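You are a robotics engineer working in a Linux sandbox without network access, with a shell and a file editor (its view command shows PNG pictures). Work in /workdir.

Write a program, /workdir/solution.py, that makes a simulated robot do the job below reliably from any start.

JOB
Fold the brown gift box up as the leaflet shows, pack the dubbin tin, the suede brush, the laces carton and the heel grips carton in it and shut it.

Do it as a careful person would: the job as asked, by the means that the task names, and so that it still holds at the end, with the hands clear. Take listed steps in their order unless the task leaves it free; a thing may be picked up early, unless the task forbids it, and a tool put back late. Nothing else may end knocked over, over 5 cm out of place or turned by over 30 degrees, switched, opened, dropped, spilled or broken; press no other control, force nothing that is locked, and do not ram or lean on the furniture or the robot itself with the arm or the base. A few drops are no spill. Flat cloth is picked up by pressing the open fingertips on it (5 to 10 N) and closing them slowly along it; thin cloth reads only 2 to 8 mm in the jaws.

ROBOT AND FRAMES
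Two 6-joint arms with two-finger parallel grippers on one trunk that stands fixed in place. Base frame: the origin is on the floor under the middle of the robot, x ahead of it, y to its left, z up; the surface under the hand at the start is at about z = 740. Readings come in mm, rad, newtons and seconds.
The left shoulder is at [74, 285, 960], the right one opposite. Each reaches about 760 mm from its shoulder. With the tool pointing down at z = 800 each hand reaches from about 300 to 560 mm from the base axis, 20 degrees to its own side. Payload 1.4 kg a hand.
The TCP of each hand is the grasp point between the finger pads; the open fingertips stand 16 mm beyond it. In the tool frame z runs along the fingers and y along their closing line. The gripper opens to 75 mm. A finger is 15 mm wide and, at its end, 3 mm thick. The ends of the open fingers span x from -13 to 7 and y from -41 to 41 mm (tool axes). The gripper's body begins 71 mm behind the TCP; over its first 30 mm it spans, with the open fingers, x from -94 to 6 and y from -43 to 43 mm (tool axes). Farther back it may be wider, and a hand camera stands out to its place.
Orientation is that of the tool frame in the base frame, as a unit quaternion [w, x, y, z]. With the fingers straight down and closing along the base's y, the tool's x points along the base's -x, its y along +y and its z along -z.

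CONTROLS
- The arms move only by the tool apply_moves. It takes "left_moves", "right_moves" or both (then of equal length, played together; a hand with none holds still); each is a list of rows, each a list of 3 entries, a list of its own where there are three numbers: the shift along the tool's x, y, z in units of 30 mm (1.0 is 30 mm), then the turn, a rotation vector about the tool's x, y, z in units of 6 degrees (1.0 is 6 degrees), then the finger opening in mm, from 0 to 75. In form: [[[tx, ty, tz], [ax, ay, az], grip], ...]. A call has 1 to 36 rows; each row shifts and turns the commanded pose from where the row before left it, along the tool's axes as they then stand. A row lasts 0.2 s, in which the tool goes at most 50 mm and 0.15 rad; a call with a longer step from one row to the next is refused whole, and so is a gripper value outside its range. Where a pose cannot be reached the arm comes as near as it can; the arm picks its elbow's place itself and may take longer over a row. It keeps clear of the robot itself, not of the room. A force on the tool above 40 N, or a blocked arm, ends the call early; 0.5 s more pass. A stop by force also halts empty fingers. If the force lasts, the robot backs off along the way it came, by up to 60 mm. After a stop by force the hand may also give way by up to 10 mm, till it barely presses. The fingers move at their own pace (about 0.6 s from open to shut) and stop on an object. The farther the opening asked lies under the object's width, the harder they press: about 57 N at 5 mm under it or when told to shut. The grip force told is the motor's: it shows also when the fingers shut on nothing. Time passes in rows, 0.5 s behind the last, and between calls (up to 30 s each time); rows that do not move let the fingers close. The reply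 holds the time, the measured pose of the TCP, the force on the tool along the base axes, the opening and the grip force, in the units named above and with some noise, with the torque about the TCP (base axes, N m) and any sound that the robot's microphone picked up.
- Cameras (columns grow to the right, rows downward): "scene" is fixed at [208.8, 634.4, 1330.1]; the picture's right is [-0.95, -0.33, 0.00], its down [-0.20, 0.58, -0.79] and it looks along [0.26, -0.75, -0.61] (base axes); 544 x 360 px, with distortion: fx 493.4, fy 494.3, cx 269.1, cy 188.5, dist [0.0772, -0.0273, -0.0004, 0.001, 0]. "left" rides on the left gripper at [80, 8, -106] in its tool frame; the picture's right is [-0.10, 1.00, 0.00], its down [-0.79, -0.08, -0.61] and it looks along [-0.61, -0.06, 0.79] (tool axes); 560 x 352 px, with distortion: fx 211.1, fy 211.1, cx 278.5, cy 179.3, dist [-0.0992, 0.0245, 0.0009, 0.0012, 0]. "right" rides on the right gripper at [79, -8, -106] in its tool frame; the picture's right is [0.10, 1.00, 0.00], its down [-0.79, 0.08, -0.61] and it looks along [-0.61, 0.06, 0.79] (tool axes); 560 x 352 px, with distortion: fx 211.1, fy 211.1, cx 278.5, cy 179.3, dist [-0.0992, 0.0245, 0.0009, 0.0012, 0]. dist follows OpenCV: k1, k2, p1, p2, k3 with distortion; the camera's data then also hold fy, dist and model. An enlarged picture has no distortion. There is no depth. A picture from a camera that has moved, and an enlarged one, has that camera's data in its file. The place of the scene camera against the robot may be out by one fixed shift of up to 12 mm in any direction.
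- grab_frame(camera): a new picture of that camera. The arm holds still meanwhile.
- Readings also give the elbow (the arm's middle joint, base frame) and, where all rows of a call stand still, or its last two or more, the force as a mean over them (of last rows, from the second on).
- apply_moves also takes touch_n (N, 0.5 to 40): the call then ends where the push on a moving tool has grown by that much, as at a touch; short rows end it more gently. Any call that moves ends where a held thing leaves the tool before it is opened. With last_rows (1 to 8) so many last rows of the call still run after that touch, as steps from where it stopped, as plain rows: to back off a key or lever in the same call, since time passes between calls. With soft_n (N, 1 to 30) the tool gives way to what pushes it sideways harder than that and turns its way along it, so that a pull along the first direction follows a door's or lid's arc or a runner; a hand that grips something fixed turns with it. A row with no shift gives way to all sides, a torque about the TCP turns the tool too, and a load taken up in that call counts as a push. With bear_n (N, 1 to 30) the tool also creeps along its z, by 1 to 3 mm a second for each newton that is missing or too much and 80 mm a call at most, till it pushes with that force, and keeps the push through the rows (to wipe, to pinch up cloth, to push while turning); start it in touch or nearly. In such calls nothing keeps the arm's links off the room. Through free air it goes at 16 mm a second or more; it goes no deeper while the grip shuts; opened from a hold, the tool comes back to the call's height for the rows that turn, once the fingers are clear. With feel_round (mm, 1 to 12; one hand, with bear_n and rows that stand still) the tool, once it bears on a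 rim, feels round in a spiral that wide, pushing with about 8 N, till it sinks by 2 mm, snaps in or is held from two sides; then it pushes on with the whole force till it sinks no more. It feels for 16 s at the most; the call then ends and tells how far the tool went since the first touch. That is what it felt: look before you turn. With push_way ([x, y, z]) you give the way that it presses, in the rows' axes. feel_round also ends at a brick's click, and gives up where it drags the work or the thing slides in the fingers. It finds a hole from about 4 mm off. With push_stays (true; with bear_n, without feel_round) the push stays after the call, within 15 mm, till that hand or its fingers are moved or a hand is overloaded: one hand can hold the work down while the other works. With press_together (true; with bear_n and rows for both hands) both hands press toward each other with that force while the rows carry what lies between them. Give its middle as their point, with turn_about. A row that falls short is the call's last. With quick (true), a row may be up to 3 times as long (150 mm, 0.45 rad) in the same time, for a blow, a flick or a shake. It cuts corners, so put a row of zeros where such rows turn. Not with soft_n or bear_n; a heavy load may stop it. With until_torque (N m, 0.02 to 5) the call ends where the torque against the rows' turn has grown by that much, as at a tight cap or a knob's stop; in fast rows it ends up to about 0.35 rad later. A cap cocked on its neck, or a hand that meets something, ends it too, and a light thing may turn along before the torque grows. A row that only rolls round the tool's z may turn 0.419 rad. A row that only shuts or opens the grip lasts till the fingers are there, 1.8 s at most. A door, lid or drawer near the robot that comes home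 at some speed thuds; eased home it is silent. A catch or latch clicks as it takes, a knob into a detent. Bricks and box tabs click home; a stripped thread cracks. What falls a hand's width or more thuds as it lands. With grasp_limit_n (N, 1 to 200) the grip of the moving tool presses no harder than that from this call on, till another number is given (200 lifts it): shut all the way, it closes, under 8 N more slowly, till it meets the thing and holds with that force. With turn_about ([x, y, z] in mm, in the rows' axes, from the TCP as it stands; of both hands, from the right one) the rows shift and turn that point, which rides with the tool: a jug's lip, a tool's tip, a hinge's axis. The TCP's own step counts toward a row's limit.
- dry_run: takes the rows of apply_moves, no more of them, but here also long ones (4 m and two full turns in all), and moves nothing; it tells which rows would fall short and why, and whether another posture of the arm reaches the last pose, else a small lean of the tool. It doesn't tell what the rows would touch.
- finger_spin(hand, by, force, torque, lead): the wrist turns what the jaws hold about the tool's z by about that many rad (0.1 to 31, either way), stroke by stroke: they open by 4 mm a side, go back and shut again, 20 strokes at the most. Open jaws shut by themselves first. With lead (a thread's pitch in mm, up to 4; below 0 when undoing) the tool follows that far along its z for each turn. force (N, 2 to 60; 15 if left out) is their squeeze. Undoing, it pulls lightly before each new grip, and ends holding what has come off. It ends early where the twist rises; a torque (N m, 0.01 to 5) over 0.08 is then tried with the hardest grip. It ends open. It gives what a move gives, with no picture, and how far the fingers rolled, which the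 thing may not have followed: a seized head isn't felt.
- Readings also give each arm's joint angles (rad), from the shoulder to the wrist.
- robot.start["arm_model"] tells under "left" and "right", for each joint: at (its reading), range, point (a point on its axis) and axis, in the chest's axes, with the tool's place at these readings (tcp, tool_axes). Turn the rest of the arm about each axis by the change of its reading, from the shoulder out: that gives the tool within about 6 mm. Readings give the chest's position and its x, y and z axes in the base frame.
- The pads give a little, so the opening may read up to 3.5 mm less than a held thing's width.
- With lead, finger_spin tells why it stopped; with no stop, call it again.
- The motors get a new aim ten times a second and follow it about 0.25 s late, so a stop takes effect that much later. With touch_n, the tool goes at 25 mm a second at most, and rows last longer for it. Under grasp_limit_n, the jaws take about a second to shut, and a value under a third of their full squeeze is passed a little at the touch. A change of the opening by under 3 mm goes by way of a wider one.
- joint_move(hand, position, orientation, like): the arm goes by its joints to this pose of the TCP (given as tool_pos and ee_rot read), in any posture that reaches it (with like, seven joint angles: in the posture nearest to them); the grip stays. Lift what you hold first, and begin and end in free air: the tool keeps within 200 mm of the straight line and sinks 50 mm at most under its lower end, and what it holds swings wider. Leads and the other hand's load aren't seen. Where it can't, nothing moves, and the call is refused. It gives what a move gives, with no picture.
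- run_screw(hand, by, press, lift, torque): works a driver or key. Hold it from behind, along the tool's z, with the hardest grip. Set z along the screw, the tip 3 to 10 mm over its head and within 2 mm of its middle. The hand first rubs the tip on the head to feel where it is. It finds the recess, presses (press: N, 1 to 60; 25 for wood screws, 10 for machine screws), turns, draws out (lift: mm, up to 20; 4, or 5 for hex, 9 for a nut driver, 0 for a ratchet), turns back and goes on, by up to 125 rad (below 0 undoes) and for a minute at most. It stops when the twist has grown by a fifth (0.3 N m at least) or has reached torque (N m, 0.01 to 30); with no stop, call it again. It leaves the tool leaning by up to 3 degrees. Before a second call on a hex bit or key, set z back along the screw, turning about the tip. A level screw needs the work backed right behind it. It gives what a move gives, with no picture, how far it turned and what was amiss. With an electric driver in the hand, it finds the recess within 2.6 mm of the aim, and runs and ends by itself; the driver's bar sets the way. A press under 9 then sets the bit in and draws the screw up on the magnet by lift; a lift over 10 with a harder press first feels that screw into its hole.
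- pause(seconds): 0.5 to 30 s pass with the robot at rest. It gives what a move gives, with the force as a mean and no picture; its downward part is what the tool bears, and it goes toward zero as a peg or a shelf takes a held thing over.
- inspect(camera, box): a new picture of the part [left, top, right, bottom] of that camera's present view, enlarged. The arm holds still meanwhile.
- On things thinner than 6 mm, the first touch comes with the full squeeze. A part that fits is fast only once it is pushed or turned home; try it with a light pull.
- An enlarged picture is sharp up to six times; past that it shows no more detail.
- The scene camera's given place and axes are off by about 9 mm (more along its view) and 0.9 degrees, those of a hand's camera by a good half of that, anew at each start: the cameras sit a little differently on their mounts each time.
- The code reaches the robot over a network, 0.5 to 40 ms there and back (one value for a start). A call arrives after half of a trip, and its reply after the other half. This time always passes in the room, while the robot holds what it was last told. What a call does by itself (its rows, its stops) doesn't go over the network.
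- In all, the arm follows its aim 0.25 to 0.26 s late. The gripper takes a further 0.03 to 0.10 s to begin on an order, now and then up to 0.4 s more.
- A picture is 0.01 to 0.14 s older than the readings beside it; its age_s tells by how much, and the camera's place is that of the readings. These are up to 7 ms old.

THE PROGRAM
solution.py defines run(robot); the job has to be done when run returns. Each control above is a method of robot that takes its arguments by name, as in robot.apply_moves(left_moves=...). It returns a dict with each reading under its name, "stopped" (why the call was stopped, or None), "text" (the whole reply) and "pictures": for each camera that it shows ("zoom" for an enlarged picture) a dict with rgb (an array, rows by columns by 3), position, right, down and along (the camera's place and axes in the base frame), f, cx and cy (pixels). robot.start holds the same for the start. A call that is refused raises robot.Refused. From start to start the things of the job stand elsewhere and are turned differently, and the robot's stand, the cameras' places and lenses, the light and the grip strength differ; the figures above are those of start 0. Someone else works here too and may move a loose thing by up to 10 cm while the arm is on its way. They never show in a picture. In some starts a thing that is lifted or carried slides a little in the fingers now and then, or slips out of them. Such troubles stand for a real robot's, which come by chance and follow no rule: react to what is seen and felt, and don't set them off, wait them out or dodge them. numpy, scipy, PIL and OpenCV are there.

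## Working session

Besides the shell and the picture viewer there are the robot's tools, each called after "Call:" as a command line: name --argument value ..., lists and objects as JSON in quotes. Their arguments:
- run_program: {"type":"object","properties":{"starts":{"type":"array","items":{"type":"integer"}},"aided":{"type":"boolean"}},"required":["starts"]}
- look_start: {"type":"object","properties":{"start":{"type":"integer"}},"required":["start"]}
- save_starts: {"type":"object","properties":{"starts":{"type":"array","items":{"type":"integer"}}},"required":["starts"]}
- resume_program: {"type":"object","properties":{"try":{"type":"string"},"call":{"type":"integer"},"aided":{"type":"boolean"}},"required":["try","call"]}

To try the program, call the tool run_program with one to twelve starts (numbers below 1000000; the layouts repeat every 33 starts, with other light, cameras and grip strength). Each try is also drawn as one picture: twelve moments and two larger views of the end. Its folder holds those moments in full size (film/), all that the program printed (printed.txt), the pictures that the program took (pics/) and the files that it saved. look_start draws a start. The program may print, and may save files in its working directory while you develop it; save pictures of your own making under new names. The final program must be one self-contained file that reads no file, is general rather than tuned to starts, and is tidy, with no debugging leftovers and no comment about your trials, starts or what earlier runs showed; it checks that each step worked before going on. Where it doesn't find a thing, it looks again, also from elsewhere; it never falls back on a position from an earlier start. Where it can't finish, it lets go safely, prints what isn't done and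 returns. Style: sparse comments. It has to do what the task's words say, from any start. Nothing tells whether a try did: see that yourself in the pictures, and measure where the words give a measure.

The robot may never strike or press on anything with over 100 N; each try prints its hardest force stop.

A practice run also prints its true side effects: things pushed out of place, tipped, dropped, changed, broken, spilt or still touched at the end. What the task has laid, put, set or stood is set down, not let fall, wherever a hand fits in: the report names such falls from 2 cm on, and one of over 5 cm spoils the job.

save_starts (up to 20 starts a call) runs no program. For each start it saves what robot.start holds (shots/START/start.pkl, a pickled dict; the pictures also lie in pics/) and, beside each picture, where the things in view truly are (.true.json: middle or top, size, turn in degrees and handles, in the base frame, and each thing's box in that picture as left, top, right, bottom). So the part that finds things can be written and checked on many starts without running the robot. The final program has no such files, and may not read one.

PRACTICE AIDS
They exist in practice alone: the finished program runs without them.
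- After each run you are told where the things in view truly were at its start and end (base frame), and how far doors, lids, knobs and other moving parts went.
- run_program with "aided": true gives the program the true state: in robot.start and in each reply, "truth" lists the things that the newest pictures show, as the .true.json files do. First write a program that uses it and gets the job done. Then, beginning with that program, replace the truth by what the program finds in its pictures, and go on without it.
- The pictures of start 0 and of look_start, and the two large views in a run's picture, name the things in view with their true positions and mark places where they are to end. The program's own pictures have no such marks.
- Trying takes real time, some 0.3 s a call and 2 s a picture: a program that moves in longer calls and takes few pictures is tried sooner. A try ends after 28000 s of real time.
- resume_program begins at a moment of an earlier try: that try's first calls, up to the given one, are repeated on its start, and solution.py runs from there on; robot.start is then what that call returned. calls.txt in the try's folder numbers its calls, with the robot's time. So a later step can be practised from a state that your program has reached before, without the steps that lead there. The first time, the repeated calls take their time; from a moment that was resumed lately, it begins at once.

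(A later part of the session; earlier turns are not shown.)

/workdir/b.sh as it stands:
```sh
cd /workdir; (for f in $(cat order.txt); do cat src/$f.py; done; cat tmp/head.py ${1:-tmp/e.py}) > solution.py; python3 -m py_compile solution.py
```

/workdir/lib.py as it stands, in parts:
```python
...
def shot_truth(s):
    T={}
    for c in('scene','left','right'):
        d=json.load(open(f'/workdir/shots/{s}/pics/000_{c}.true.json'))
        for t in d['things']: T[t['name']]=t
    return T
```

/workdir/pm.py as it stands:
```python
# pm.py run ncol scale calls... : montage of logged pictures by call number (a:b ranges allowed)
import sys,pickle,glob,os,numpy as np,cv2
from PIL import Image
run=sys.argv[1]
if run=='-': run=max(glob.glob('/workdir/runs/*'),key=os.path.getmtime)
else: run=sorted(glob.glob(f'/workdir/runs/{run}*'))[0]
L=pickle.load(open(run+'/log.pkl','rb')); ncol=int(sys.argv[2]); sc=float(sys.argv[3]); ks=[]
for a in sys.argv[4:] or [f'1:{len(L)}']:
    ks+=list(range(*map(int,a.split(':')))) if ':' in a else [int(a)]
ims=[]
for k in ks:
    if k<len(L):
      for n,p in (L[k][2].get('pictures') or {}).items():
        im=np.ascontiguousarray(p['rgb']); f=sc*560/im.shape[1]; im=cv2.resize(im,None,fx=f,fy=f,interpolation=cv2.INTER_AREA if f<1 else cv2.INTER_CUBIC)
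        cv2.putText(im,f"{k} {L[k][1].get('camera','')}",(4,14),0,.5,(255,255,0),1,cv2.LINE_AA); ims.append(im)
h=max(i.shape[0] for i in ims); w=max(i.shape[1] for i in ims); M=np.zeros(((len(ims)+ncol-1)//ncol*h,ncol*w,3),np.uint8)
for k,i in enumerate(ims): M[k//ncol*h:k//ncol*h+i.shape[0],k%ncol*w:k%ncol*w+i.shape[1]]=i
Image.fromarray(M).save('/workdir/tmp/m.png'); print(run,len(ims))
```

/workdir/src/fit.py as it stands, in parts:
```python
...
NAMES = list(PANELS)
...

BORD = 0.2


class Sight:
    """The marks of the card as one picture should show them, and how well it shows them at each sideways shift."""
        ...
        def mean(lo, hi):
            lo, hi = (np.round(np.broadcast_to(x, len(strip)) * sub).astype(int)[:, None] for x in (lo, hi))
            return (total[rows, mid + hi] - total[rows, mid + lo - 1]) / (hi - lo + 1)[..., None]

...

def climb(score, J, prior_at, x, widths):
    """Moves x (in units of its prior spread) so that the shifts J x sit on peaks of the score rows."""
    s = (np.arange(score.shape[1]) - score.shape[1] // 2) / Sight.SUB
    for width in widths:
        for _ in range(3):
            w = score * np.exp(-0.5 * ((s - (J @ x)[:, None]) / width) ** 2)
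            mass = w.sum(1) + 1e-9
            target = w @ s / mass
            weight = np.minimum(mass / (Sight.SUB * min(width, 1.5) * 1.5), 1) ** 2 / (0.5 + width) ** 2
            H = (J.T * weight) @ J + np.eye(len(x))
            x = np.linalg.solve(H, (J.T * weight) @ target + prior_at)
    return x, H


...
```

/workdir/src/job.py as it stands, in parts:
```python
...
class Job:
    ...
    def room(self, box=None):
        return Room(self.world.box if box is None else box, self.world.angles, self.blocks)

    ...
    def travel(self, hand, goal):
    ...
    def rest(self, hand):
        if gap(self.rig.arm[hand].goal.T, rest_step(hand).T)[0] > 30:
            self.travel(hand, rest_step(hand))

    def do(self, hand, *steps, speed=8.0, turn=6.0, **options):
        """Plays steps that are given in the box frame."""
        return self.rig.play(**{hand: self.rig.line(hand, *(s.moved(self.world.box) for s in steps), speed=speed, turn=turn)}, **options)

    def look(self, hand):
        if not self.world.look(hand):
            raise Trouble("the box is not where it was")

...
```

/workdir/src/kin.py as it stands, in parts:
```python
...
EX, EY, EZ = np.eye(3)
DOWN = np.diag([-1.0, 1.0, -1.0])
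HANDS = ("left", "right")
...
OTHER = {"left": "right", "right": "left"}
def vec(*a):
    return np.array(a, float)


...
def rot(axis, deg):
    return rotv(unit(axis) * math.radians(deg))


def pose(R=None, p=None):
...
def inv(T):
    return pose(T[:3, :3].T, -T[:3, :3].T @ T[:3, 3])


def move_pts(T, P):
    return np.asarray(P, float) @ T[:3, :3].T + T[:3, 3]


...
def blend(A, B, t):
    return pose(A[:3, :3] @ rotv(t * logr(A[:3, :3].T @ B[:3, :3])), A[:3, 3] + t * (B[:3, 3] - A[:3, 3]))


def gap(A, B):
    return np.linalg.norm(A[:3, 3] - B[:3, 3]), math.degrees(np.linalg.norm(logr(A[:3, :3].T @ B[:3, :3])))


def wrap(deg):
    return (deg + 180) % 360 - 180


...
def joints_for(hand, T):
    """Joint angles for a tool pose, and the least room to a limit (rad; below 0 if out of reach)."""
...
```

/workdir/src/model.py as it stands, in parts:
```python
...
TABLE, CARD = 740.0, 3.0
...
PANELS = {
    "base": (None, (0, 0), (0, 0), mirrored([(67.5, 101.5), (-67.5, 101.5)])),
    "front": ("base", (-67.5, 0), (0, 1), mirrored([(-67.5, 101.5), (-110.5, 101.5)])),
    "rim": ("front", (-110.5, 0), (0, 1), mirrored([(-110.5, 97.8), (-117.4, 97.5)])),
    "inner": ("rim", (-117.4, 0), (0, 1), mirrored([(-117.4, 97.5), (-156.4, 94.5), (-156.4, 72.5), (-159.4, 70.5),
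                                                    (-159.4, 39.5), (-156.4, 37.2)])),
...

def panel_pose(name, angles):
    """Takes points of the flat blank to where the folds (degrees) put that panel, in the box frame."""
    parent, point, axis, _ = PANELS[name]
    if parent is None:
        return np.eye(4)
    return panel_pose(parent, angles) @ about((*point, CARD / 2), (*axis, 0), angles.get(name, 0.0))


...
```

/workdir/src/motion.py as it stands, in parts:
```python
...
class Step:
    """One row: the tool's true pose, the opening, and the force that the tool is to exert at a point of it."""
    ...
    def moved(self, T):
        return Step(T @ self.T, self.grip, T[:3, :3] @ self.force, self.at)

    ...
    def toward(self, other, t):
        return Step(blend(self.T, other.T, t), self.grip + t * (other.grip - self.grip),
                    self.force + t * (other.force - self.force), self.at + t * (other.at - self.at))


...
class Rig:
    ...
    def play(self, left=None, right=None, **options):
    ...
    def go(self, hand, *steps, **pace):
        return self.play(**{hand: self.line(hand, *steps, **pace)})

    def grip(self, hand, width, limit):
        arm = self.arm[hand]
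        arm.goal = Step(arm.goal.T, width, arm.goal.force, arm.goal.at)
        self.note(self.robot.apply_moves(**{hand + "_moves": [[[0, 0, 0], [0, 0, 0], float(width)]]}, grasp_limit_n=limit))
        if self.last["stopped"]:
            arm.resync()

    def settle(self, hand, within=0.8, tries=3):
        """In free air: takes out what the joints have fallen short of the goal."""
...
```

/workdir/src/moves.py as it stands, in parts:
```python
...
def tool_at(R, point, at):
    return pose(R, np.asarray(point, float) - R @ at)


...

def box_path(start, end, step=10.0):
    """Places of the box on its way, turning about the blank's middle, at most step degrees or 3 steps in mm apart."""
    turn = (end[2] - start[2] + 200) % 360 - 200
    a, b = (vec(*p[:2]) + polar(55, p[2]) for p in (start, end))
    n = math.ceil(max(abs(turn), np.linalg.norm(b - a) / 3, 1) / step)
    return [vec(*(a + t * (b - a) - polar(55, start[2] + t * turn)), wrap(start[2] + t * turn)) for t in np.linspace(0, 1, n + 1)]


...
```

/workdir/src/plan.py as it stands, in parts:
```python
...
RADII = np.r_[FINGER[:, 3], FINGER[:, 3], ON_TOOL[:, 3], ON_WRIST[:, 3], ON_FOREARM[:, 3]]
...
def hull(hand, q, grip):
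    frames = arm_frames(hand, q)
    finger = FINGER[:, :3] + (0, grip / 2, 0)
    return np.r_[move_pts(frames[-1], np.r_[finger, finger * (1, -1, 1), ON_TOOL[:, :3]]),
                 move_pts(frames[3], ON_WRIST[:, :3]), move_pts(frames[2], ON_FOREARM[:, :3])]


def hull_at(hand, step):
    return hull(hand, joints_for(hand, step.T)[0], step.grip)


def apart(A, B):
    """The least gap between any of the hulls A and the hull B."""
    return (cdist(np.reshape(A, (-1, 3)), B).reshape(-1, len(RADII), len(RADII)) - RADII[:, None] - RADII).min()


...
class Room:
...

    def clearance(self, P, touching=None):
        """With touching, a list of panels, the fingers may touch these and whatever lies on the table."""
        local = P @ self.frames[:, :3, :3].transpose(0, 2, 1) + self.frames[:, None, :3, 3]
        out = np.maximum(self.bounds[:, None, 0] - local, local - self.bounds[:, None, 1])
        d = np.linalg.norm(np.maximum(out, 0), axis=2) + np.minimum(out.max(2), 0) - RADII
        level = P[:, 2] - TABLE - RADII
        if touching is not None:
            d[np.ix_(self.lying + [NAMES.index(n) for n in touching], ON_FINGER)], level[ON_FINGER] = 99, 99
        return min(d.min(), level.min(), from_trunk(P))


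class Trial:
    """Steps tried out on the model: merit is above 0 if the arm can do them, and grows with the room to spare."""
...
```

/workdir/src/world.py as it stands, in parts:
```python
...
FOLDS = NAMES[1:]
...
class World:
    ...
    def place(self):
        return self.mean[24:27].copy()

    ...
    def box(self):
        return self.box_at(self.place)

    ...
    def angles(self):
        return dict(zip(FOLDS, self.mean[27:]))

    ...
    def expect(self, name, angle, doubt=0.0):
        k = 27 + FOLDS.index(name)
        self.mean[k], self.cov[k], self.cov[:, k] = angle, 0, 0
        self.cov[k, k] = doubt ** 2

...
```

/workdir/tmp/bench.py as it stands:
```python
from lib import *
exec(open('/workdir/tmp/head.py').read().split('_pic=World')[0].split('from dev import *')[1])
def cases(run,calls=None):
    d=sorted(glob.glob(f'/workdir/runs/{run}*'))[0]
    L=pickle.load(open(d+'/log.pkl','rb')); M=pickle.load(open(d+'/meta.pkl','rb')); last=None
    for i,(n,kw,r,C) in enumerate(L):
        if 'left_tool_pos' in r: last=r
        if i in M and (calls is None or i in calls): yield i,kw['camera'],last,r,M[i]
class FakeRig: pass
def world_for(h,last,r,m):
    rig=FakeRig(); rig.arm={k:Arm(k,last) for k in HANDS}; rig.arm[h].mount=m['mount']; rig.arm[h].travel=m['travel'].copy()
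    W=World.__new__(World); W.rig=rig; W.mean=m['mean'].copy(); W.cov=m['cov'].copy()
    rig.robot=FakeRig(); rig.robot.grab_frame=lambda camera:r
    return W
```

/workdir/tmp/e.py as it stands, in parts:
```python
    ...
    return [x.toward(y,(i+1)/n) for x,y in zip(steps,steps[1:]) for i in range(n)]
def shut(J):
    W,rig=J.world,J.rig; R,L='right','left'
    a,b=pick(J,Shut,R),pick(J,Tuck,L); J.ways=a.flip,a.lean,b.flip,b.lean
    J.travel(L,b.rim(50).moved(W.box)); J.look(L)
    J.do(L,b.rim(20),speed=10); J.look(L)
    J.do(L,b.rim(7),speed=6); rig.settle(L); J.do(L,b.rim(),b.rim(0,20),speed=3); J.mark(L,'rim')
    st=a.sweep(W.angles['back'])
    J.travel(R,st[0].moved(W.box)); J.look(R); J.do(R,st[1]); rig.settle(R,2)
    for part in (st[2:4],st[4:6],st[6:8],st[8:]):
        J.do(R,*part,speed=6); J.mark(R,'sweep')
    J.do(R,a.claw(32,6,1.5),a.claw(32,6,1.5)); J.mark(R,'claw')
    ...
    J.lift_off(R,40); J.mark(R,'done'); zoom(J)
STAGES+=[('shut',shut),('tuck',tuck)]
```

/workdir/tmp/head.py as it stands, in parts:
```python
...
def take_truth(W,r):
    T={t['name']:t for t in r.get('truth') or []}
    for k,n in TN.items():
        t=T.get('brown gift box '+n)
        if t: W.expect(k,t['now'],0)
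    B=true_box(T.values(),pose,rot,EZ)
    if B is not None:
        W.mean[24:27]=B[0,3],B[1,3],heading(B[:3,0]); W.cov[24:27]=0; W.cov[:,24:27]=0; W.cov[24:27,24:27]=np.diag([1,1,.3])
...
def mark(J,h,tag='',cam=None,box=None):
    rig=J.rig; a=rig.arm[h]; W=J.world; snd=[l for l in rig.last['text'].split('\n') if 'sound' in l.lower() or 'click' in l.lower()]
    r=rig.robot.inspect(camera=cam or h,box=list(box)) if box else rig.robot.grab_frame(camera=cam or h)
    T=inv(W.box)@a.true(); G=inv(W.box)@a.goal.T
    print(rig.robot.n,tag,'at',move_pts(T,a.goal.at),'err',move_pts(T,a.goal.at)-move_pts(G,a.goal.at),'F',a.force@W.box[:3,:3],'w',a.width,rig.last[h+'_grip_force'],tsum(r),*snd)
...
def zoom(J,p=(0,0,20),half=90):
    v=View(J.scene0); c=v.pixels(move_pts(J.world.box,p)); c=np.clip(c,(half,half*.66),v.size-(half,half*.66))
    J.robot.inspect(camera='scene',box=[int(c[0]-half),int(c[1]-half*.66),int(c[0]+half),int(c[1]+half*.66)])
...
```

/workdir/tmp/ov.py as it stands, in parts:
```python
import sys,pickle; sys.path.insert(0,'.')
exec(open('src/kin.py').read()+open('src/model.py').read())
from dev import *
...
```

View /workdir/tmp/m.png

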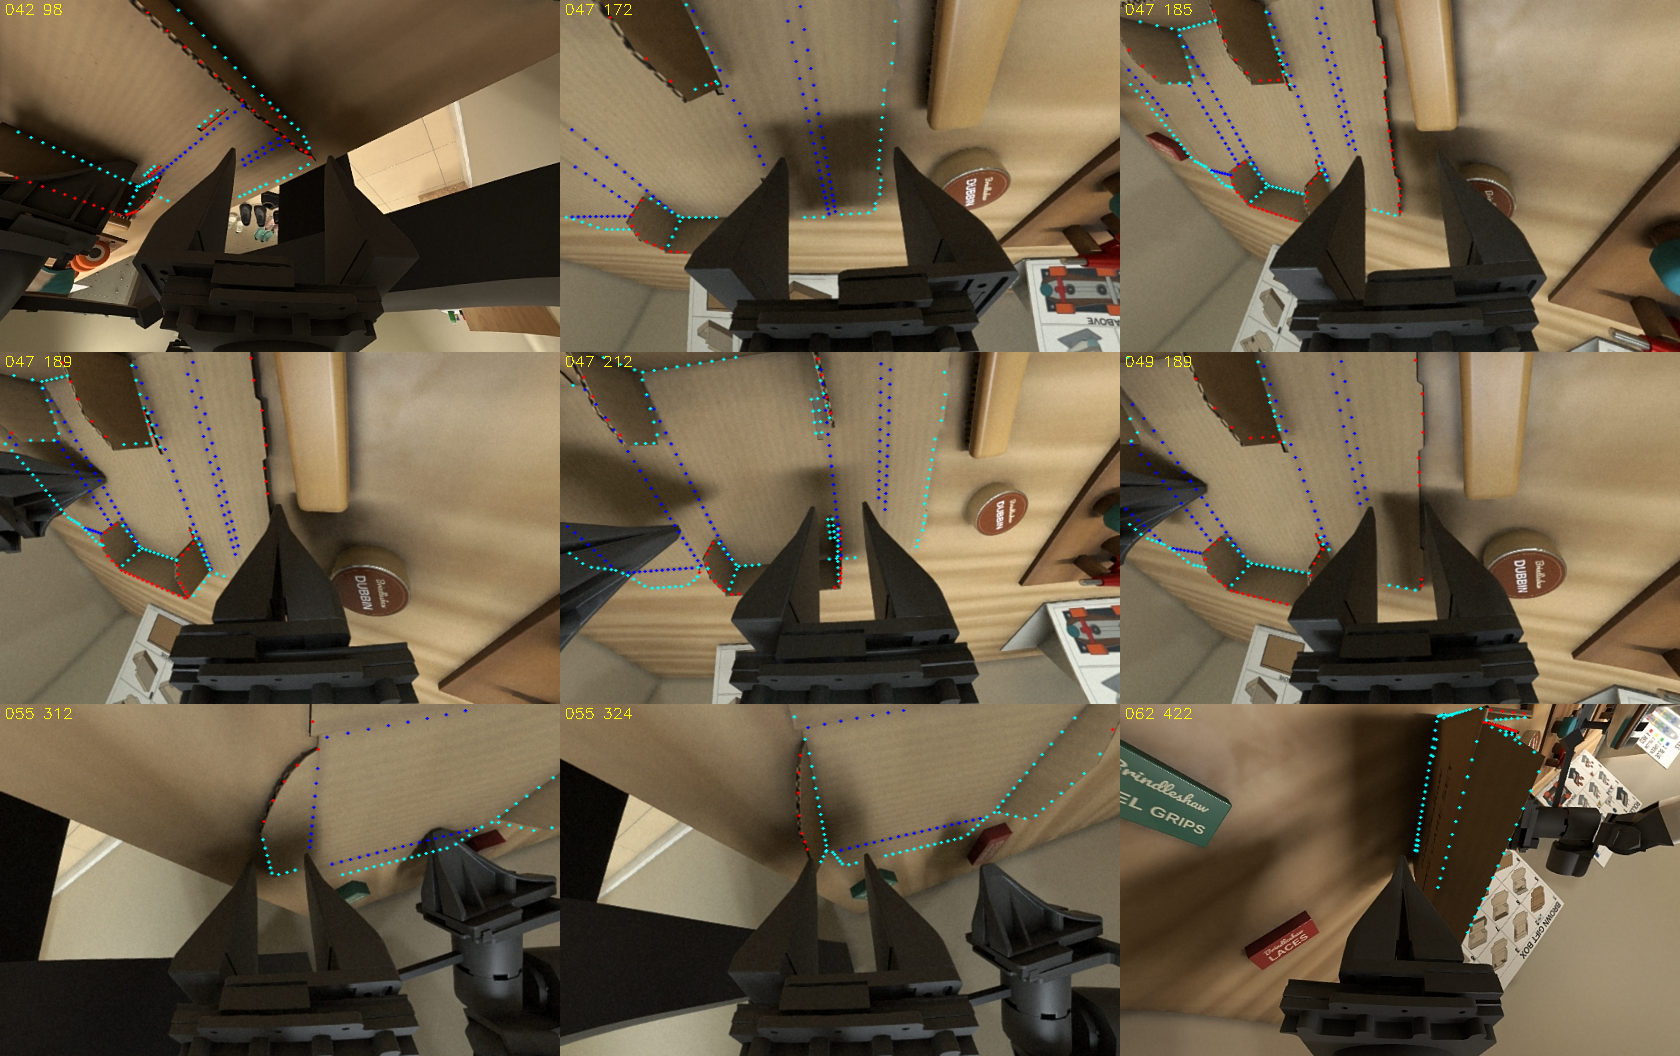

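```bash
cd /workdir && python3 - <<'E'
s=open('src/fit.py').read()
s=s.replace("BORD = 0.2\n\n\n","").replace("/ BORD","/ 0.2")
s=s.replace('''def climb(score''','''def carried_by(name):
    """The panel and those that hang on it."""
    return [name, *(n for child in NAMES if PANELS[child][0] == name for n in carried_by(child))]


def scan_fold(view, camera, angles, name, low, high):
    """How well the picture shows the panel at each angle: the angles, and a value for each."""
    tried = np.arange(low, high + 1, 1.5 if name in ("back", "lid") else 3)
    values = []
    for a in tried:
        score = Sight(view, camera, {**angles, name: a}, 6, carried_by(name)).score
        near = score[:, 8:17] * np.exp(-0.5 * (np.arange(-4, 5) / 3.5) ** 2)
        values.append((near.max(1, initial=0) - 0.5 * score.mean(1) - 0.25).sum())
    return tried, np.array(values)


def climb(score''')
open('src/fit.py','w').write(s)
E
cat > tmp/b3.py <<'E'
exec(open('/workdir/tmp/bench.py').read())
rows={}
for run in '037 042 049 052 055 056 059 060 062 066'.split():
    for i,h,last,r,m in cases(run):
        if m['mount'] is None: continue
        W=world_for(h,last,r,m); take_truth(W,r)
        if W.angles['front']>80:
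            for s in(1,-1): W.expect(('front ear',s),90)
        W.look(h,least=0); cam=W.seen[0][0]; tip=move_pts(cam@inv(m['mount']),(0,0,16)); A=W.angles
        d={n:np.linalg.norm((move_pts(panel_pose(n,A),(*np.mean(PANELS[n][3],0),0))-tip)[:2]) for n in FOLDS}
        for n in sorted(d,key=d.get)[:2]:
            if d[n]>75 or n in('rim',): continue
            t=time.time(); a,v=scan_fold(W.view,cam,A,n,-3,110); k=v.argmax(); far=abs(a-a[k])>12
            rows.setdefault(n if isinstance(n,str) else n[0],[]).append(f"{A[n]:.0f}>{a[k]:.0f}({v[k]:.0f}/{v[far].max():.0f})"+(f'!{run}.{i}' if abs(a[k]-A[n])>6 else ''))
for k,v in rows.items(): print(k,*v)
print(time.time()-t)
E
./py tmp/b3.py
```

```text
side 0>0(17/6) 0>0(16/6) 11>6(14/5) 11>15(9/5) 84>87(10/5) 0>0(10/3) 0>0(11/4) 10>6(14/4) 10>15(8/1) 85>84(8/-0) 85>90(15/12) 90>90(5/-0) 90>90(7/-0)
front ear -8>-3(2/0) 1>3(2/1) -3>-3(3/-0) 1>3(3/-0) -8>-3(3/2) -8>-3(3/1) 85>78(3/2)!042.91 -3>-3(5/1) -3>-3(5/1) 82>81(4/2)
back ear -3>-3(2/1) 2>-3(3/1) -8>3(2/-1)!037.111 2>3(1/0) -3>-3(4/0) -3>-3(4/-0) 84>84(5/1) -8>-3(4/1) -8>-3(3/0) 84>87(4/2) 84>15(2/2)!055.246 84>0(2/2)!055.253 83>87(4/2)
wing 0>-3(0/0) 0>0(2/2) 0>6(1/0) 0>3(1/1) 0>12(1/0)!042.133 0>108(0/0)!042.137 0>0(6/2) 0>0(6/2) 10>3(6/4)!055.272 10>6(4/2) 60>81(2/2)!055.288 0>-3(4/3) 0>-3(5/4) 12>12(4/3) 12>9(4/1) 63>60(3/2) 0>-3(6/2) 0>0(6/2) 14>9(5/2) 14>9(6/3) 64>63(2/2) 64>63(5/3) 93>93(5/-1) 0>0(4/3) 0>-3(5/4) 13>9(5/2) 0>-3(5/3) 0>-3(4/3) 30>27(6/5) 84>84(5/3)
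front 0>-3(7/2) 0>0(9/2) 52>51(12/4) 90>90(16/4) 89>90(7/2) 89>90(7/4) 89>90(6/3)
back 0>0(31/1) 3>3(23/4)
inner -0>-3(8/0) -0>0(4/-1) 30>27(7/5) 85>66(8/6)!066.442
flap 1>-3(8/5) 1>0(11/4) 10>6(7/3) 10>15(5/0) 54>48(3/0)!055.359 54>57(5/1) 0>0(9/2) 0>0(11/5) 11>9(11/5) 31>30(10/5) 54>54(9/3) 54>63(7/4)!060.390 54>54(9/4) 54>66(7/6)!062.422 54>54(2/-1) 54>54(5/4)
lid 0>-2(17/2) 0>-2(16/3) 0>0(21/2) 0>0(21/2) 0>0(29/2) 0>0(26/3) 1>2(29/10) 1>84(15/14)!062.422 15>84(11/9)!062.439
0.06357049942016602
```

```bash
cd /workdir && cat tmp/top.py; ./py - <<'E'
from lib import *
for s in range(33):
    T=shot_truth(s); b=T['brown gift box']
    row=f"{s:2d} box {b['centre'][0]:.0f},{b['centre'][1]:.0f},{wrap(b['yaw']+90):.0f} |"
    for n,t in T.items():
        if not n.startswith('brown'): row+=f" {n[:5]} {t['centre'][0]:.0f},{t['centre'][1]:.0f},{t['yaw']:.0f}"
    print(row)
print({n:t['size'] for n,t in T.items() if not n.startswith('brown')})
E
```

```text
from lib import *
ims=[]
sc=4.0
for s in range(33):
    st=pickle.load(open(f'shots/{s}/start.pkl','rb'))
    v=View(st['pictures']['scene'])
    ys,xs=np.meshgrid(np.arange(450,-620,-sc),np.arange(900,100,-sc))
    P=np.stack([xs,ys,np.full_like(xs,740)],-1)
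    px=v.pixels(P).astype(np.float32)
    im=cv2.remap(v.rgb,px,None,cv2.INTER_LINEAR)
    im=(255*(im/np.percentile(im,99)).clip(0,1)**.8).astype(np.uint8)
    T=shot_truth(s); b=T['brown gift box']; B=pose(rot(EZ,b['yaw']+90),(*b['centre'][:2],740))
    f=lambda p:np.c_[(450-p[:,1])/sc,(900-p[:,0])/sc].round().astype(np.int32)
    for o in OUTLINES: cv2.polylines(im,[f(move_pts(B,np.c_[o,0*o[:,0]]))],True,(0,255,255),1)
    for n,c in (('dubbin tin',(255,0,255)),('suede brush',(255,255,0)),('laces carton',(255,0,0)),('heel grips carton',(0,255,0))):
        if n in T:
            t=T[n]; M=pose(rot(EZ,t['yaw']),t['centre']); cv2.polylines(im,[f(move_pts(M,np.array([(1,1,0),(1,-1,0),(-1,-1,0),(-1,1,0)])*t['size']/2))],True,c,1)
    for x in (300,500,700): cv2.line(im,(0,int((900-x)/sc)),(8,int((900-x)/sc)),(255,255,255))
    cv2.line(im,(int(450/sc),190),(int(450/sc),200),(255,255,255))
    cv2.putText(im,str(s),(3,14),0,.5,(255,255,255),1); ims.append(im)
sheet(ims,6)
 0 box 367,-118,22 | dubbi 206,142,-173 suede 353,160,-151 laces 397,-375,-166 heel  220,-340,-87
 1 box 412,-178,-8 | dubbi 428,94,-77 suede 614,142,-20 laces 355,-383,-26 heel  452,-408,116
 2 box 529,11,-170 | dubbi 568,205,102 suede 381,218,-1 laces 486,-385,43 heel  382,-383,-152 skate 392,327,0 blue  473,422,-90 yello 473,367,-90 thumb 473,312,-90 cushi 538,422,-90
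 3 box 437,-162,22 | dubbi 456,93,79 suede 573,135,148 laces 389,-449,77 heel  566,-340,-28 skate 342,277,0 blue  423,372,-90 yello 423,317,-90 thumb 423,262,-90
 4 box 369,-44,-1 | dubbi 432,230,20 suede 327,188,8 laces 494,-262,38 heel  277,-295,24
 5 box 339,-106,-6 | dubbi 208,100,80 suede 339,124,-13 laces 310,-318,-164 heel  412,-336,19
 6 box 420,-76,21 | dubbi 352,140,-108 suede 625,228,65 laces 377,-354,65 heel  508,-269,80
 7 box 362,-134,12 | dubbi 409,100,60 suede 515,109,62 laces 606,-323,5 heel  359,-376,-166 skate 292,327,0 blue  373,422,-90 yello 373,367,-90 thumb 373,312,-90 cushi 438,422,-90
 8 box 491,-52,-24 | dubbi 548,264,-113 suede 343,126,-96 laces 432,-267,-87 heel  474,-380,-24
 9 box 425,-47,-10 | dubbi 694,100,32 suede 387,214,-109 laces 394,-270,88 heel  484,-351,-156
10 box 451,-93,-17 | dubbi 588,233,-174 suede 501,173,59 laces 547,-423,158 heel  504,-334,-52 skate 392,327,0 blue  473,422,-90 yello 473,367,-90
11 box 400,-72,17 | dubbi 493,233,-117 suede 508,144,1 laces 632,-300,87 heel  442,-303,159 skate 342,377,0 yello 423,417,-90 blue  423,472,-90
12 box 410,-38,31 | dubbi 385,172,171 suede 467,266,-148 laces 476,-274,-39 heel  566,-200,104
13 box 352,-33,-7 | dubbi 263,154,-15 suede 250,269,5 laces 269,-244,-139 heel  205,-330,94
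14 box 464,-114,162 | dubbi 354,204,62 suede 554,106,33 laces 398,-344,-140 heel  279,-286,-49 skate 292,327,0
15 box 417,-44,-30 | dubbi 388,156,110 suede 322,272,172 laces 299,-256,114 heel  465,-339,-133
16 box 356,-104,-1 | dubbi 329,202,-132 suede 516,87,54 laces 403,-363,-78 heel  571,-320,142
17 box 391,-85,14 | dubbi 293,154,-166 suede 549,218,53 laces 556,-293,-59 heel  420,-397,37 skate 292,327,0 blue  373,422,-90 yello 373,367,-90
18 box 399,-87,-11 | dubbi 331,136,4 suede 526,160,133 laces 379,-298,-121 heel  569,-362,-29
19 box 490,-194,85 | dubbi 630,124,20 suede 402,135,39 laces 365,-421,116 heel  582,-402,9 skate 392,327,0 yello 473,367,-90 blue  473,422,-90
20 box 404,-113,-32 | dubbi 344,178,107 suede 541,108,-56 laces 322,-391,35 heel  430,-379,-14
21 box 448,-123,-7 | dubbi 490,139,66 suede 633,100,-175 laces 329,-390,1 heel  416,-319,92 skate 342,327,0
22 box 427,-91,-33 | dubbi 361,254,-61 suede 498,216,-41 laces 312,-352,9 heel  508,-371,-116
23 box 414,-37,-1 | dubbi 404,183,107 suede 505,241,24 laces 370,-364,-131 heel  551,-352,39
24 box 438,-124,3 | dubbi 520,150,-102 suede 386,117,-44 laces 367,-418,51 heel  578,-310,177 skate 342,327,0 blue  423,422,-90 yello 423,367,-90 cushi 488,367,-90 parts 463,367,-90 thumb 423,312,-90 toe s 485,312,-90
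25 box 505,16,177 | dubbi 329,230,-77 suede 440,247,95 laces 364,-201,-66 heel  446,-261,160
26 box 333,-115,-139 | dubbi 196,86,-36 suede 342,179,11 laces 412,-417,113 heel  548,-384,53
27 box 445,-53,21 | dubbi 315,156,-27 suede 438,175,70 laces 477,-244,179 heel  516,-341,-83
28 box 334,-35,-4 | dubbi 380,232,-138 suede 488,201,70 laces 273,-274,149 heel  516,-326,12
29 box 465,-61,40 | dubbi 602,204,146 suede 406,162,13 laces 696,-178,58 heel  506,-279,-134
30 box 374,-16,-11 | dubbi 414,164,20 suede 327,238,-69 laces 480,-366,-13 heel  410,-285,-114
31 box 424,-169,-31 | dubbi 429,171,-45 suede 436,85,176 laces 327,-486,-23 heel  435,-456,135 skate 342,277,0
32 box 447,-130,13 | dubbi 362,111,128 suede 521,172,3 laces 552,-444,-10 heel  334,-438,42 skate 342,277,0 thumb 423,262,-90
{'dubbin tin': [54.0, 54.0, 22.0], 'suede brush': [90.0, 28.0, 26.0], 'laces carton': [75.0, 30.0, 18.0], 'heel grips carton': [62.0, 36.0, 18.0], 'skate wheel': [56.0, 55.0, 30.0], 'thumb nut': [27.0, 26.0, 16.0]}
```

```bash
cd /workdir && ./py tmp/top.py
```

```text
(no output)
```

View /workdir/tmp/m.png

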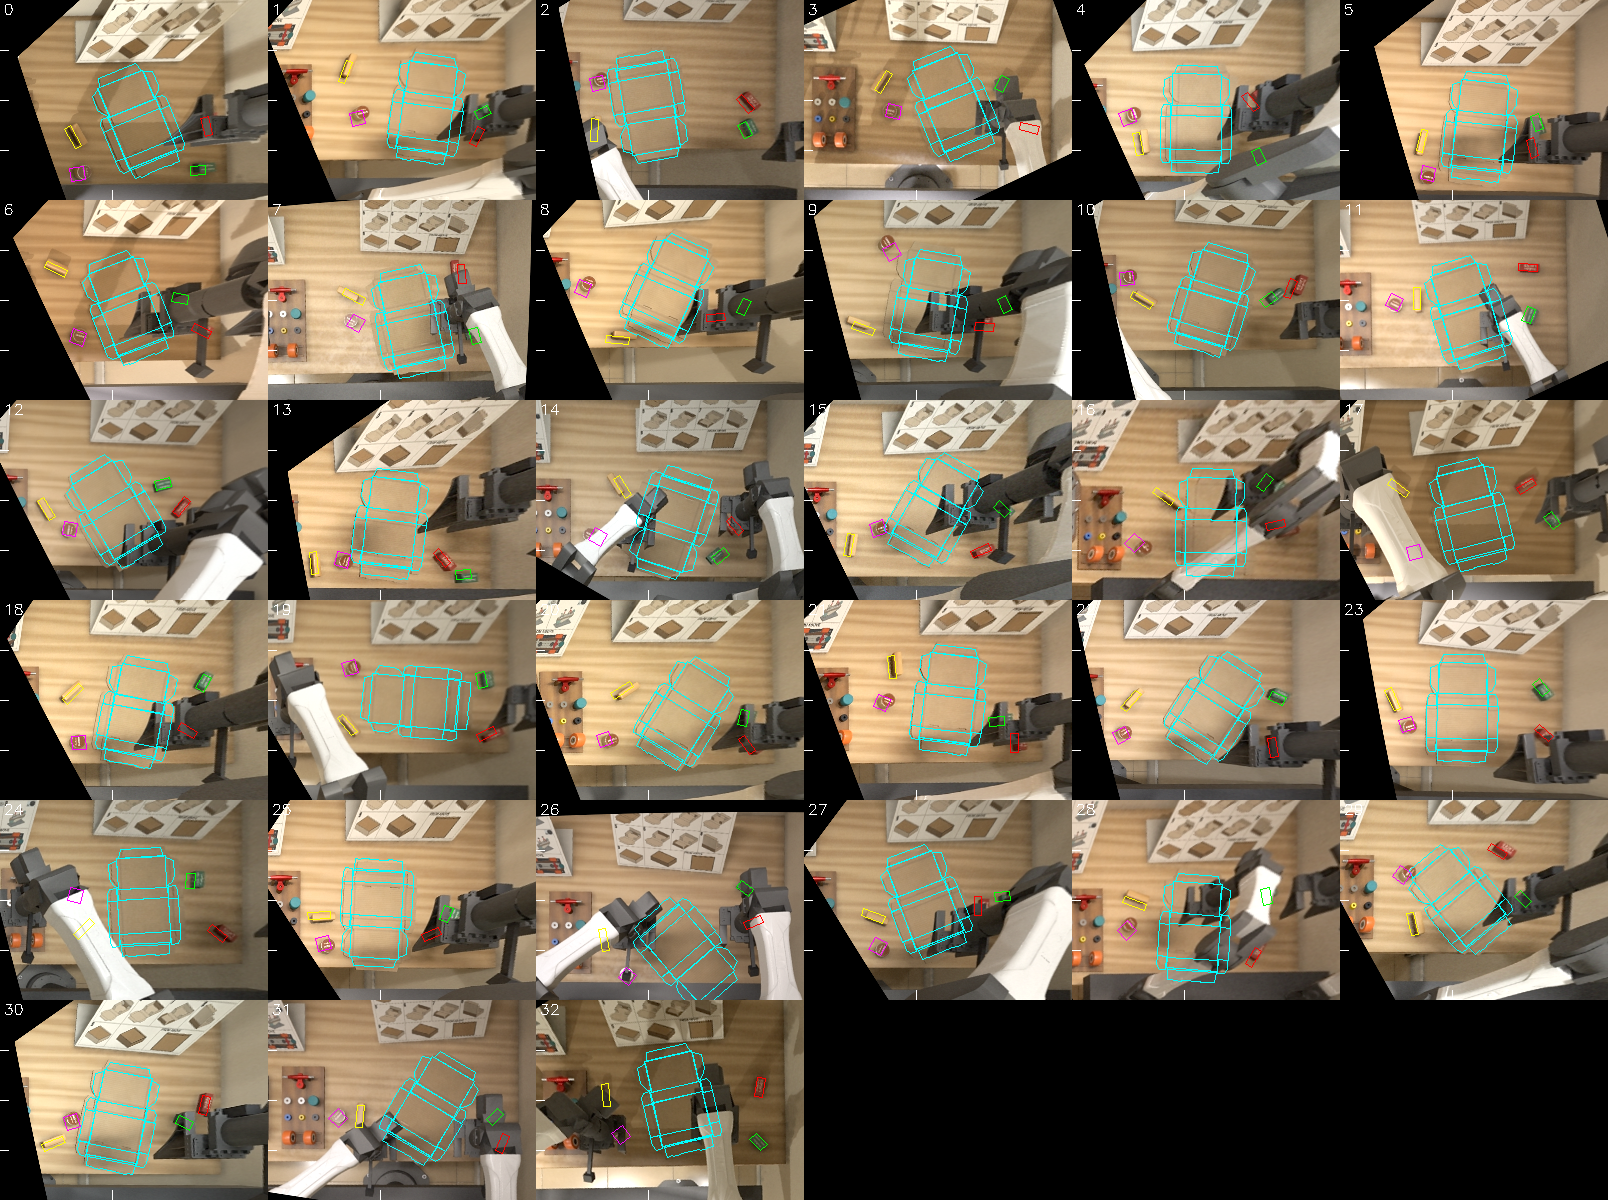

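```bash
cd /workdir && python3 - <<'E'
s=open('src/model.py').read()
s=s.replace('''

def panel_pose(''','''
# name: length, width, height; its place in the box and the way its length runs there
ITEMS = {
    "dubbin tin": ((54, 54, 22), (-18, 51, 0)),
    "suede brush": ((90, 28, 26), (-24, -38, 90)),
    "laces carton": ((75, 30, 18), (33, 44, 90)),
    "heel grips carton": ((62, 36, 18), (29, -46, 90)),
}


def lying(place, z=TABLE):
    return pose(rot(EZ, place[2]), (place[0], place[1], z))


def block(name, T):
    length, width, height = ITEMS[name][0]
    return T, np.array([(-length / 2, -width / 2, 0), (length / 2, width / 2, height)])


def panel_pose(''',1)
open('src/model.py','w').write(s)

s=open('src/moves.py').read()
s=s.replace('''def box_path(''','''class Grasp:
    """Taking an item across its width; steps are in the item's frame."""

    def __init__(self, name, yaw, lean):
        _, self.width, height = ITEMS[name][0]
        R = rot(EZ, yaw) @ DOWN @ rot(EY, -lean)
        self.yaw, self.lean, self.cost = yaw, lean, 0.12 * abs(lean)
        self.point = vec(-2, 0, 8)
        self.T = tool_at(R, (0, 0, max(height - 11, 12) + abs(lean) / 15), self.point)

    def at(self, up, spare, press=0.0):
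        return Step(pose(p=up * EZ) @ self.T, np.clip(self.width + spare, 0, 75), (0, 0, -press), self.point)


def grasps(name):
    return [Grasp(name, yaw, lean) for yaw in (0, 180) for lean in (0, -12, 15, -25, 30, -38, 45)]


def box_path(''',1)
open('src/moves.py','w').write(s)

s=open('src/plan.py').read()
s=s.replace('''    def clearance(self, P, touching=None):
        """With touching, a list of panels, the fingers may touch these and whatever lies on the table."""
        local = P @ self.frames[:, :3, :3].transpose(0, 2, 1) + self.frames[:, None, :3, 3]
        out = np.maximum(self.bounds[:, None, 0] - local, local - self.bounds[:, None, 1])
        d = np.linalg.norm(np.maximum(out, 0), axis=2) + np.minimum(out.max(2), 0) - RADII
''','''    def distances(self, P):
        local = P @ self.frames[:, :3, :3].transpose(0, 2, 1) + self.frames[:, None, :3, 3]
        out = np.maximum(self.bounds[:, None, 0] - local, local - self.bounds[:, None, 1])
        return np.linalg.norm(np.maximum(out, 0), axis=2) + np.minimum(out.max(2), 0)

    def clearance(self, P, touching=None):
        """With touching, a list of panels, the fingers may touch these and whatever lies on the table."""
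        d = self.distances(P) - RADII
''')
open('src/plan.py','w').write(s)

s=open('tmp/e.py').read()
s=s.replace("def shut(J):",'''def sole(name):
    l,w,h=ITEMS[name][0]
    return np.array([(x,y,0) for x in np.linspace(-l/2,l/2,7) for y in (-w/2,w/2)])
def carry_route(J,hand,name,g,A,B,room):
    arm=J.rig.arm[hand]; other=hull_at(OTHER[hand],J.rig.arm[OTHER[hand]].goal)
    for up,via in [(u,v) for u in (66,105,145,190) for v in (None,(60,-150),(60,150),(150,-160),(150,160))]:
        keys=[g.at(up,-75).moved(T) for T in (A,B)]
        if via:
            M=blend(A,B,.6); M[:2,3]=move_pts(J.world.box,(*via,0))[:2]; keys.insert(1,g.at(up,-75).moved(M))
        path=[keys[0]]
        for a,b in zip(keys,keys[1:]):
            n=math.ceil(max(gap(a.T,b.T)[0]/18,gap(a.T,b.T)[1]/6,1)); path+=[a.toward(b,(i+1)/n) for i in range(n)]
        if min(arm.room(s.T) for s in path)<0.02: continue
        hulls=[hull(hand,joints_for(hand,s.T)[0],g.width) for s in path]
        c=min(min(room.clearance(P),apart(P,other)-20,room.distances(move_pts(s.T@inv(g.T),sole(name))).min()) for P,s in zip(hulls,path))
        if c>12: print('carry',up,via,round(c)); return path
def pack(J):
    W,rig=J.world,J.rig
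    T={t['name']:t for t in J.robot.grab_frame(camera='scene')['truth']}
    items={n:lying((*T[n]['centre'][:2],T[n]['yaw'])) for n in ITEMS if n in T}
    for b,n in zip(J.blocks,[n for n in ITEMS]): pass
    items.setdefault('heel grips carton',lying((277,-295,24))); items.setdefault('laces carton',lying((446,-321,80)))
    items.setdefault('suede brush',lying((327,188,8))); items.setdefault('dubbin tin',lying((432,230,20)))
    for name in ITEMS:
        J.blocks=[block(n,t) for n,t in items.items() if n!=name]; room=J.room()
        best=None; spot=W.box@lying(ITEMS[name][1],CARD)
        for hand in HANDS:
            for g in grasps(name):
                m2=Trial(rig.arm[hand],[g.at(z,6).moved(spot) for z in (0,66)],room,['base']).merit
                for turn in range(0,360,30) if name=='dubbin tin' else (0,):
                    A=items[name]@pose(rot(EZ,turn))
                    m1=Trial(rig.arm[hand],[g.at(z,26).moved(A) for z in (0,66)],room,[]).merit
                    for flip in (0,180):
                        B=spot@pose(rot(EZ,flip)); m2=Trial(rig.arm[hand],[g.at(z,6).moved(B) for z in (0,66)],room,['base']).merit+2 if m1>0 else 0
                        v=min(m1,m2)-g.cost-gap(A,B)[1]/60
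                        if min(m1,m2)>0 and (best is None or v>best[0]): best=v,hand,g,A,B
        v,hand,g,A,B=best; print(name,hand,round(v,1),g.yaw,g.lean,round(gap(A,B)[1]))
        J.rest(OTHER[hand]); J.travel(hand,g.at(66,40).moved(A)); J.look(hand)
        rig.go(hand,g.at(28,26).moved(A),speed=12); rig.settle(hand,1.5); rig.go(hand,g.at(0,26).moved(A),speed=8); rig.settle(hand,2)
        rig.grip(hand,0,30); J.mark(hand,'gripped')
        rig.go(hand,g.at(66,-75).moved(A),speed=12); J.mark(hand,'lifted')
        rig.play(**{hand:carry_route(J,hand,name,g,A,B,room)}); rel=inv(W.box)@B
        J.look(hand); J.do(hand,g.at(40,-75).moved(rel),speed=8); rig.settle(hand,1.2)
        J.do(hand,g.at(8,-75).moved(rel),speed=8); rig.settle(hand,1.2); J.do(hand,g.at(-2,-75).moved(rel),g.at(-2,-75,2).moved(rel),speed=4); J.mark(hand,'down')
        J.do(hand,*[g.at(0,7).moved(rel)]*3,grasp_limit_n=200); J.do(hand,g.at(66,7).moved(rel),speed=10)
        r=J.robot.grab_frame(camera=hand)
        for t in r['truth']:
            if t['name']==name: print('   lies',move_pts(inv(W.box),t['centre']),wrap(t['yaw']-W.place[2]),t['tilt'])
        items[name]=W.box@rel
    J.blocks=[]; J.rest(hand); zoom(J)
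def shut(J):''')
s=s.replace("STAGES+=[('shut',shut),('tuck',tuck)]","STAGES+=[('pack',pack)]")
open('tmp/e.py','w').write(s)
E
sh b.sh
```

```text
(no output)
```

Call:
resume_program --try "060_start4" --call 412 --aided true

```text
start 4: the program crashed; ended at 816 s after 59 calls; force stops 0; side effects: none; picture: runs/067_start4/film.png
truly, at the start (base frame, mm): brown gift box middle [369.0, -44.0, 741.0], turned -91.0 degrees; dubbin tin middle [432.0, 230.0, 751.0], turned 20.0 degrees; brown gift box inside top [370.0, -44.0, 743.0], turned -91.0 degrees; suede brush middle [327.0, 188.0, 753.0], turned 8.0 degrees; laces carton middle [494.0, -262.0, 749.0], turned 38.0 degrees; heel grips carton middle [277.0, -295.0, 749.0], turned 24.0 degrees; brown gift box right front ear middle [275.0, -165.0, 741.0], turned to -0.0 degrees (shut 90.0, open 0.0); brown gift box right side middle [366.0, -168.0, 741.0], turned to 0.0 degrees (shut 90.0, open 0.0); brown gift box front wall middle [279.0, -43.0, 741.0], turned to -0.0 degrees (shut 90.0, open 0.0); brown gift box wall top middle [255.0, -42.0, 741.0], turned to -0.0 degrees (shut 90.0, open 0.0); brown gift box inner wall middle [230.0, -41.0, 741.0], turned to 0.0 degrees (shut 90.0, open 0.0); brown gift box left front ear middle [280.0, 80.0, 741.0], turned to -0.0 degrees (shut 90.0, open 0.0); brown gift box right back ear middle [455.0, -169.0, 741.0], turned to 0.0 degrees (shut 90.0, open 0.0); brown gift box left side middle [371.0, 79.0, 741.0], turned to 0.0 degrees (shut 90.0, open 0.0); brown gift box back wall middle [458.0, -46.0, 741.0], turned to -0.0 degrees (shut 90.0, open 0.0); brown gift box left back ear middle [460.0, 77.0, 741.0], turned to 0.0 degrees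 (shut 90.0, open 0.0)
truly, at the end (base frame, mm): brown gift box middle [434.0, -7.0, 741.0], turned 158.0 degrees; dubbin tin middle [480.0, -7.0, 754.0], turned 7.0 degrees; brown gift box inside top [433.0, -8.0, 743.0], turned 158.0 degrees; suede brush middle [411.0, 26.0, 756.0], turned -21.0 degrees; laces carton middle [446.0, -321.0, 749.0], turned 80.0 degrees; heel grips carton middle [277.0, -295.0, 749.0], turned 24.0 degrees; brown gift box wall top middle [457.0, 53.0, 784.0], turned to 94.0 degrees (shut 90.0, open 0.0); brown gift box right front ear middle [388.0, 80.0, 763.0], turned to 89.5 degrees (shut 90.0, open 0.0); brown gift box inner wall middle [456.0, 50.0, 763.0], turned to 85.0 degrees (shut 90.0, open 0.0); brown gift box right side middle [339.0, 31.0, 763.0], turned to 89.6 degrees (shut 90.0, open 0.0); brown gift box front wall middle [459.0, 56.0, 763.0], turned to 89.3 degrees (shut 90.0, open 0.0); brown gift box right back ear middle [337.0, -40.0, 763.0], turned to 86.0 degrees (shut 90.0, open 0.0); brown gift box back wall middle [403.0, -84.0, 757.0], turned to 46.6 degrees (shut 90.0, open 0.0); brown gift box left side middle [528.0, -44.0, 763.0], turned to 89.6 degrees (shut 90.0, open 0.0); brown gift box right lid wing middle [294.0, -91.0, 832.0], turned to 84.3 degrees (shut 90.0, open 0.0); brown gift box lid flap middle [368.0, -173.0, 882.0], turned to 54.4 degrees (shut 90.0, open 0.0)
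truly, parts that move: brown gift box right front ear turns from 90 (shut) to 0 (open) degrees: -0 at the start, -0 to 89.5 on the way, 89.5 at the end; brown gift box right side turns from 90 (shut) to 0 (open) degrees: 0 at the start, 0 to 89.6 on the way, 89.6 at the end; brown gift box front wall turns from 90 (shut) to 0 (open) degrees: -0 at the start, -0 to 89.3 on the way, 89.3 at the end; brown gift box wall top turns from 90 (shut) to 0 (open) degrees: -0 at the start, -0 to 94 on the way, 94 at the end; brown gift box inner wall turns from 90 (shut) to 0 (open) degrees: 0 at the start, 0 to 85 on the way, 85 at the end; brown gift box left front ear turns from 90 (shut) to 0 (open) degrees: -0 at the start, -0 to -0 on the way, -0 at the end; brown gift box right back ear turns from 90 (shut) to 0 (open) degrees: 0 at the start, 0 to 86 on the way, 86 at the end; brown gift box left side turns from 90 (shut) to 0 (open) degrees: 0 at the start, 0 to 89.6 on the way, 89.6 at the end
resumed back 412
dubbin tin left 3.1 180 0 12
416 look left False q=0.00 n=0 box[434, -7, 741]y248t0 flap=54 wt=94 fw=89 iw=85
426 gripped at [-218.2  -92.2   12. ] err [ 0.8 -1.5 -0. ] F [-0.1 -0.7 -0.6] w 52.5 28.3 box[434, -7, 741]y248t0 flap=54 fw=89 wt=94 iw=85
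428 lifted at [-217.9  -94.1   74. ] err [ 1.1 -3.5 -4. ] F [ 0.  -0.6 -4.3] w 52.5 28.6 box[434, -7, 741]y248t0 flap=54 wt=94 fw=89 iw=85
carry 66 None 22
430 look left True q=0.40 n=131 box[434, -7, 741]y248t0 wt=94 Ls=90 iw=85 fw=89 Lbe=86 bw=47 Lw=93 flap=54 lid=1 Rbe=86
440 down at [-17.4  56.5  25.4] err [ 0.4  5.4 12.4] F [-1.2  1.2  6.5] w 52.5 28.2 box[434, -7, 741]y248t0 Ls=90 iw=85 fw=89 wt=94 Lbe=86 bw=47 Rbe=86 Rs=90 flap=54 Lw=93
   lies [-17.5  43.1  14. ] 118.85905363688471 0
suede brush left 6.1 0 0 30
445 look left True q=0.44 n=144 box[434, -7, 741]y248t0 Rfe=90 flap=54 Rs=90 wt=94 fw=89 iw=85 lid=1 Rw=84
454 gripped at [-140.1 -171.4   14.9] err [ 0.6  0.9 -0.1] F [-0.3 -2.  -0.3] w 27.3 29.4 box[434, -7, 741]y248t0 Rfe=90 Rs=90 flap=54 fw=89 wt=94 iw=85 lid=1
456 lifted at [-140.8 -172.8   79.4] err [-0.2 -0.5 -1.6] F [ 1.1 -1.3 -2.3] w 27.3 29.9 box[434, -7, 741]y248t0 Rfe=90 flap=54 Rs=90 wt=94 fw=89 iw=85 lid=1
carry 66 None 22
458 look left True q=0.44 n=176 box[434, -7, 741]y248t0 wt=94 Rfe=90 iw=85 fw=89 Rs=90 Rbe=86 bw=47 Ls=90 flap=54 Rw=84
468 down at [-22.2 -34.3  19. ] err [1.2 4.2 3. ] F [ 0.4 -0.3  6.3] w 27.3 30.1 box[434, -7, 741]y248t0 iw=85 Rfe=90 wt=94 fw=89 Rs=90 Rbe=86 bw=47 Ls=90 Lbe=86 flap=54
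   lies [-22.3 -33.5  16. ] 90.96194500361628 0
Traceback (most recent call last):
  File "solution.py", line 1691, in run
    f(J); ckpt(J,n)
    ~^^^
  File "solution.py", line 1783, in pack
    v,hand,g,A,B=best; print(name,hand,round(v,1),g.yaw,g.lean,round(gap(A,B)[1]))
    ^^^^^^^^^^^^
TypeError: cannot unpack non-iterable NoneType object
```

```bash
cd /workdir && ./py pm.py - 3 0.8 416 426 428 430 440 443 445 454 468
```

```text
/workdir/runs/067_start4 9
```

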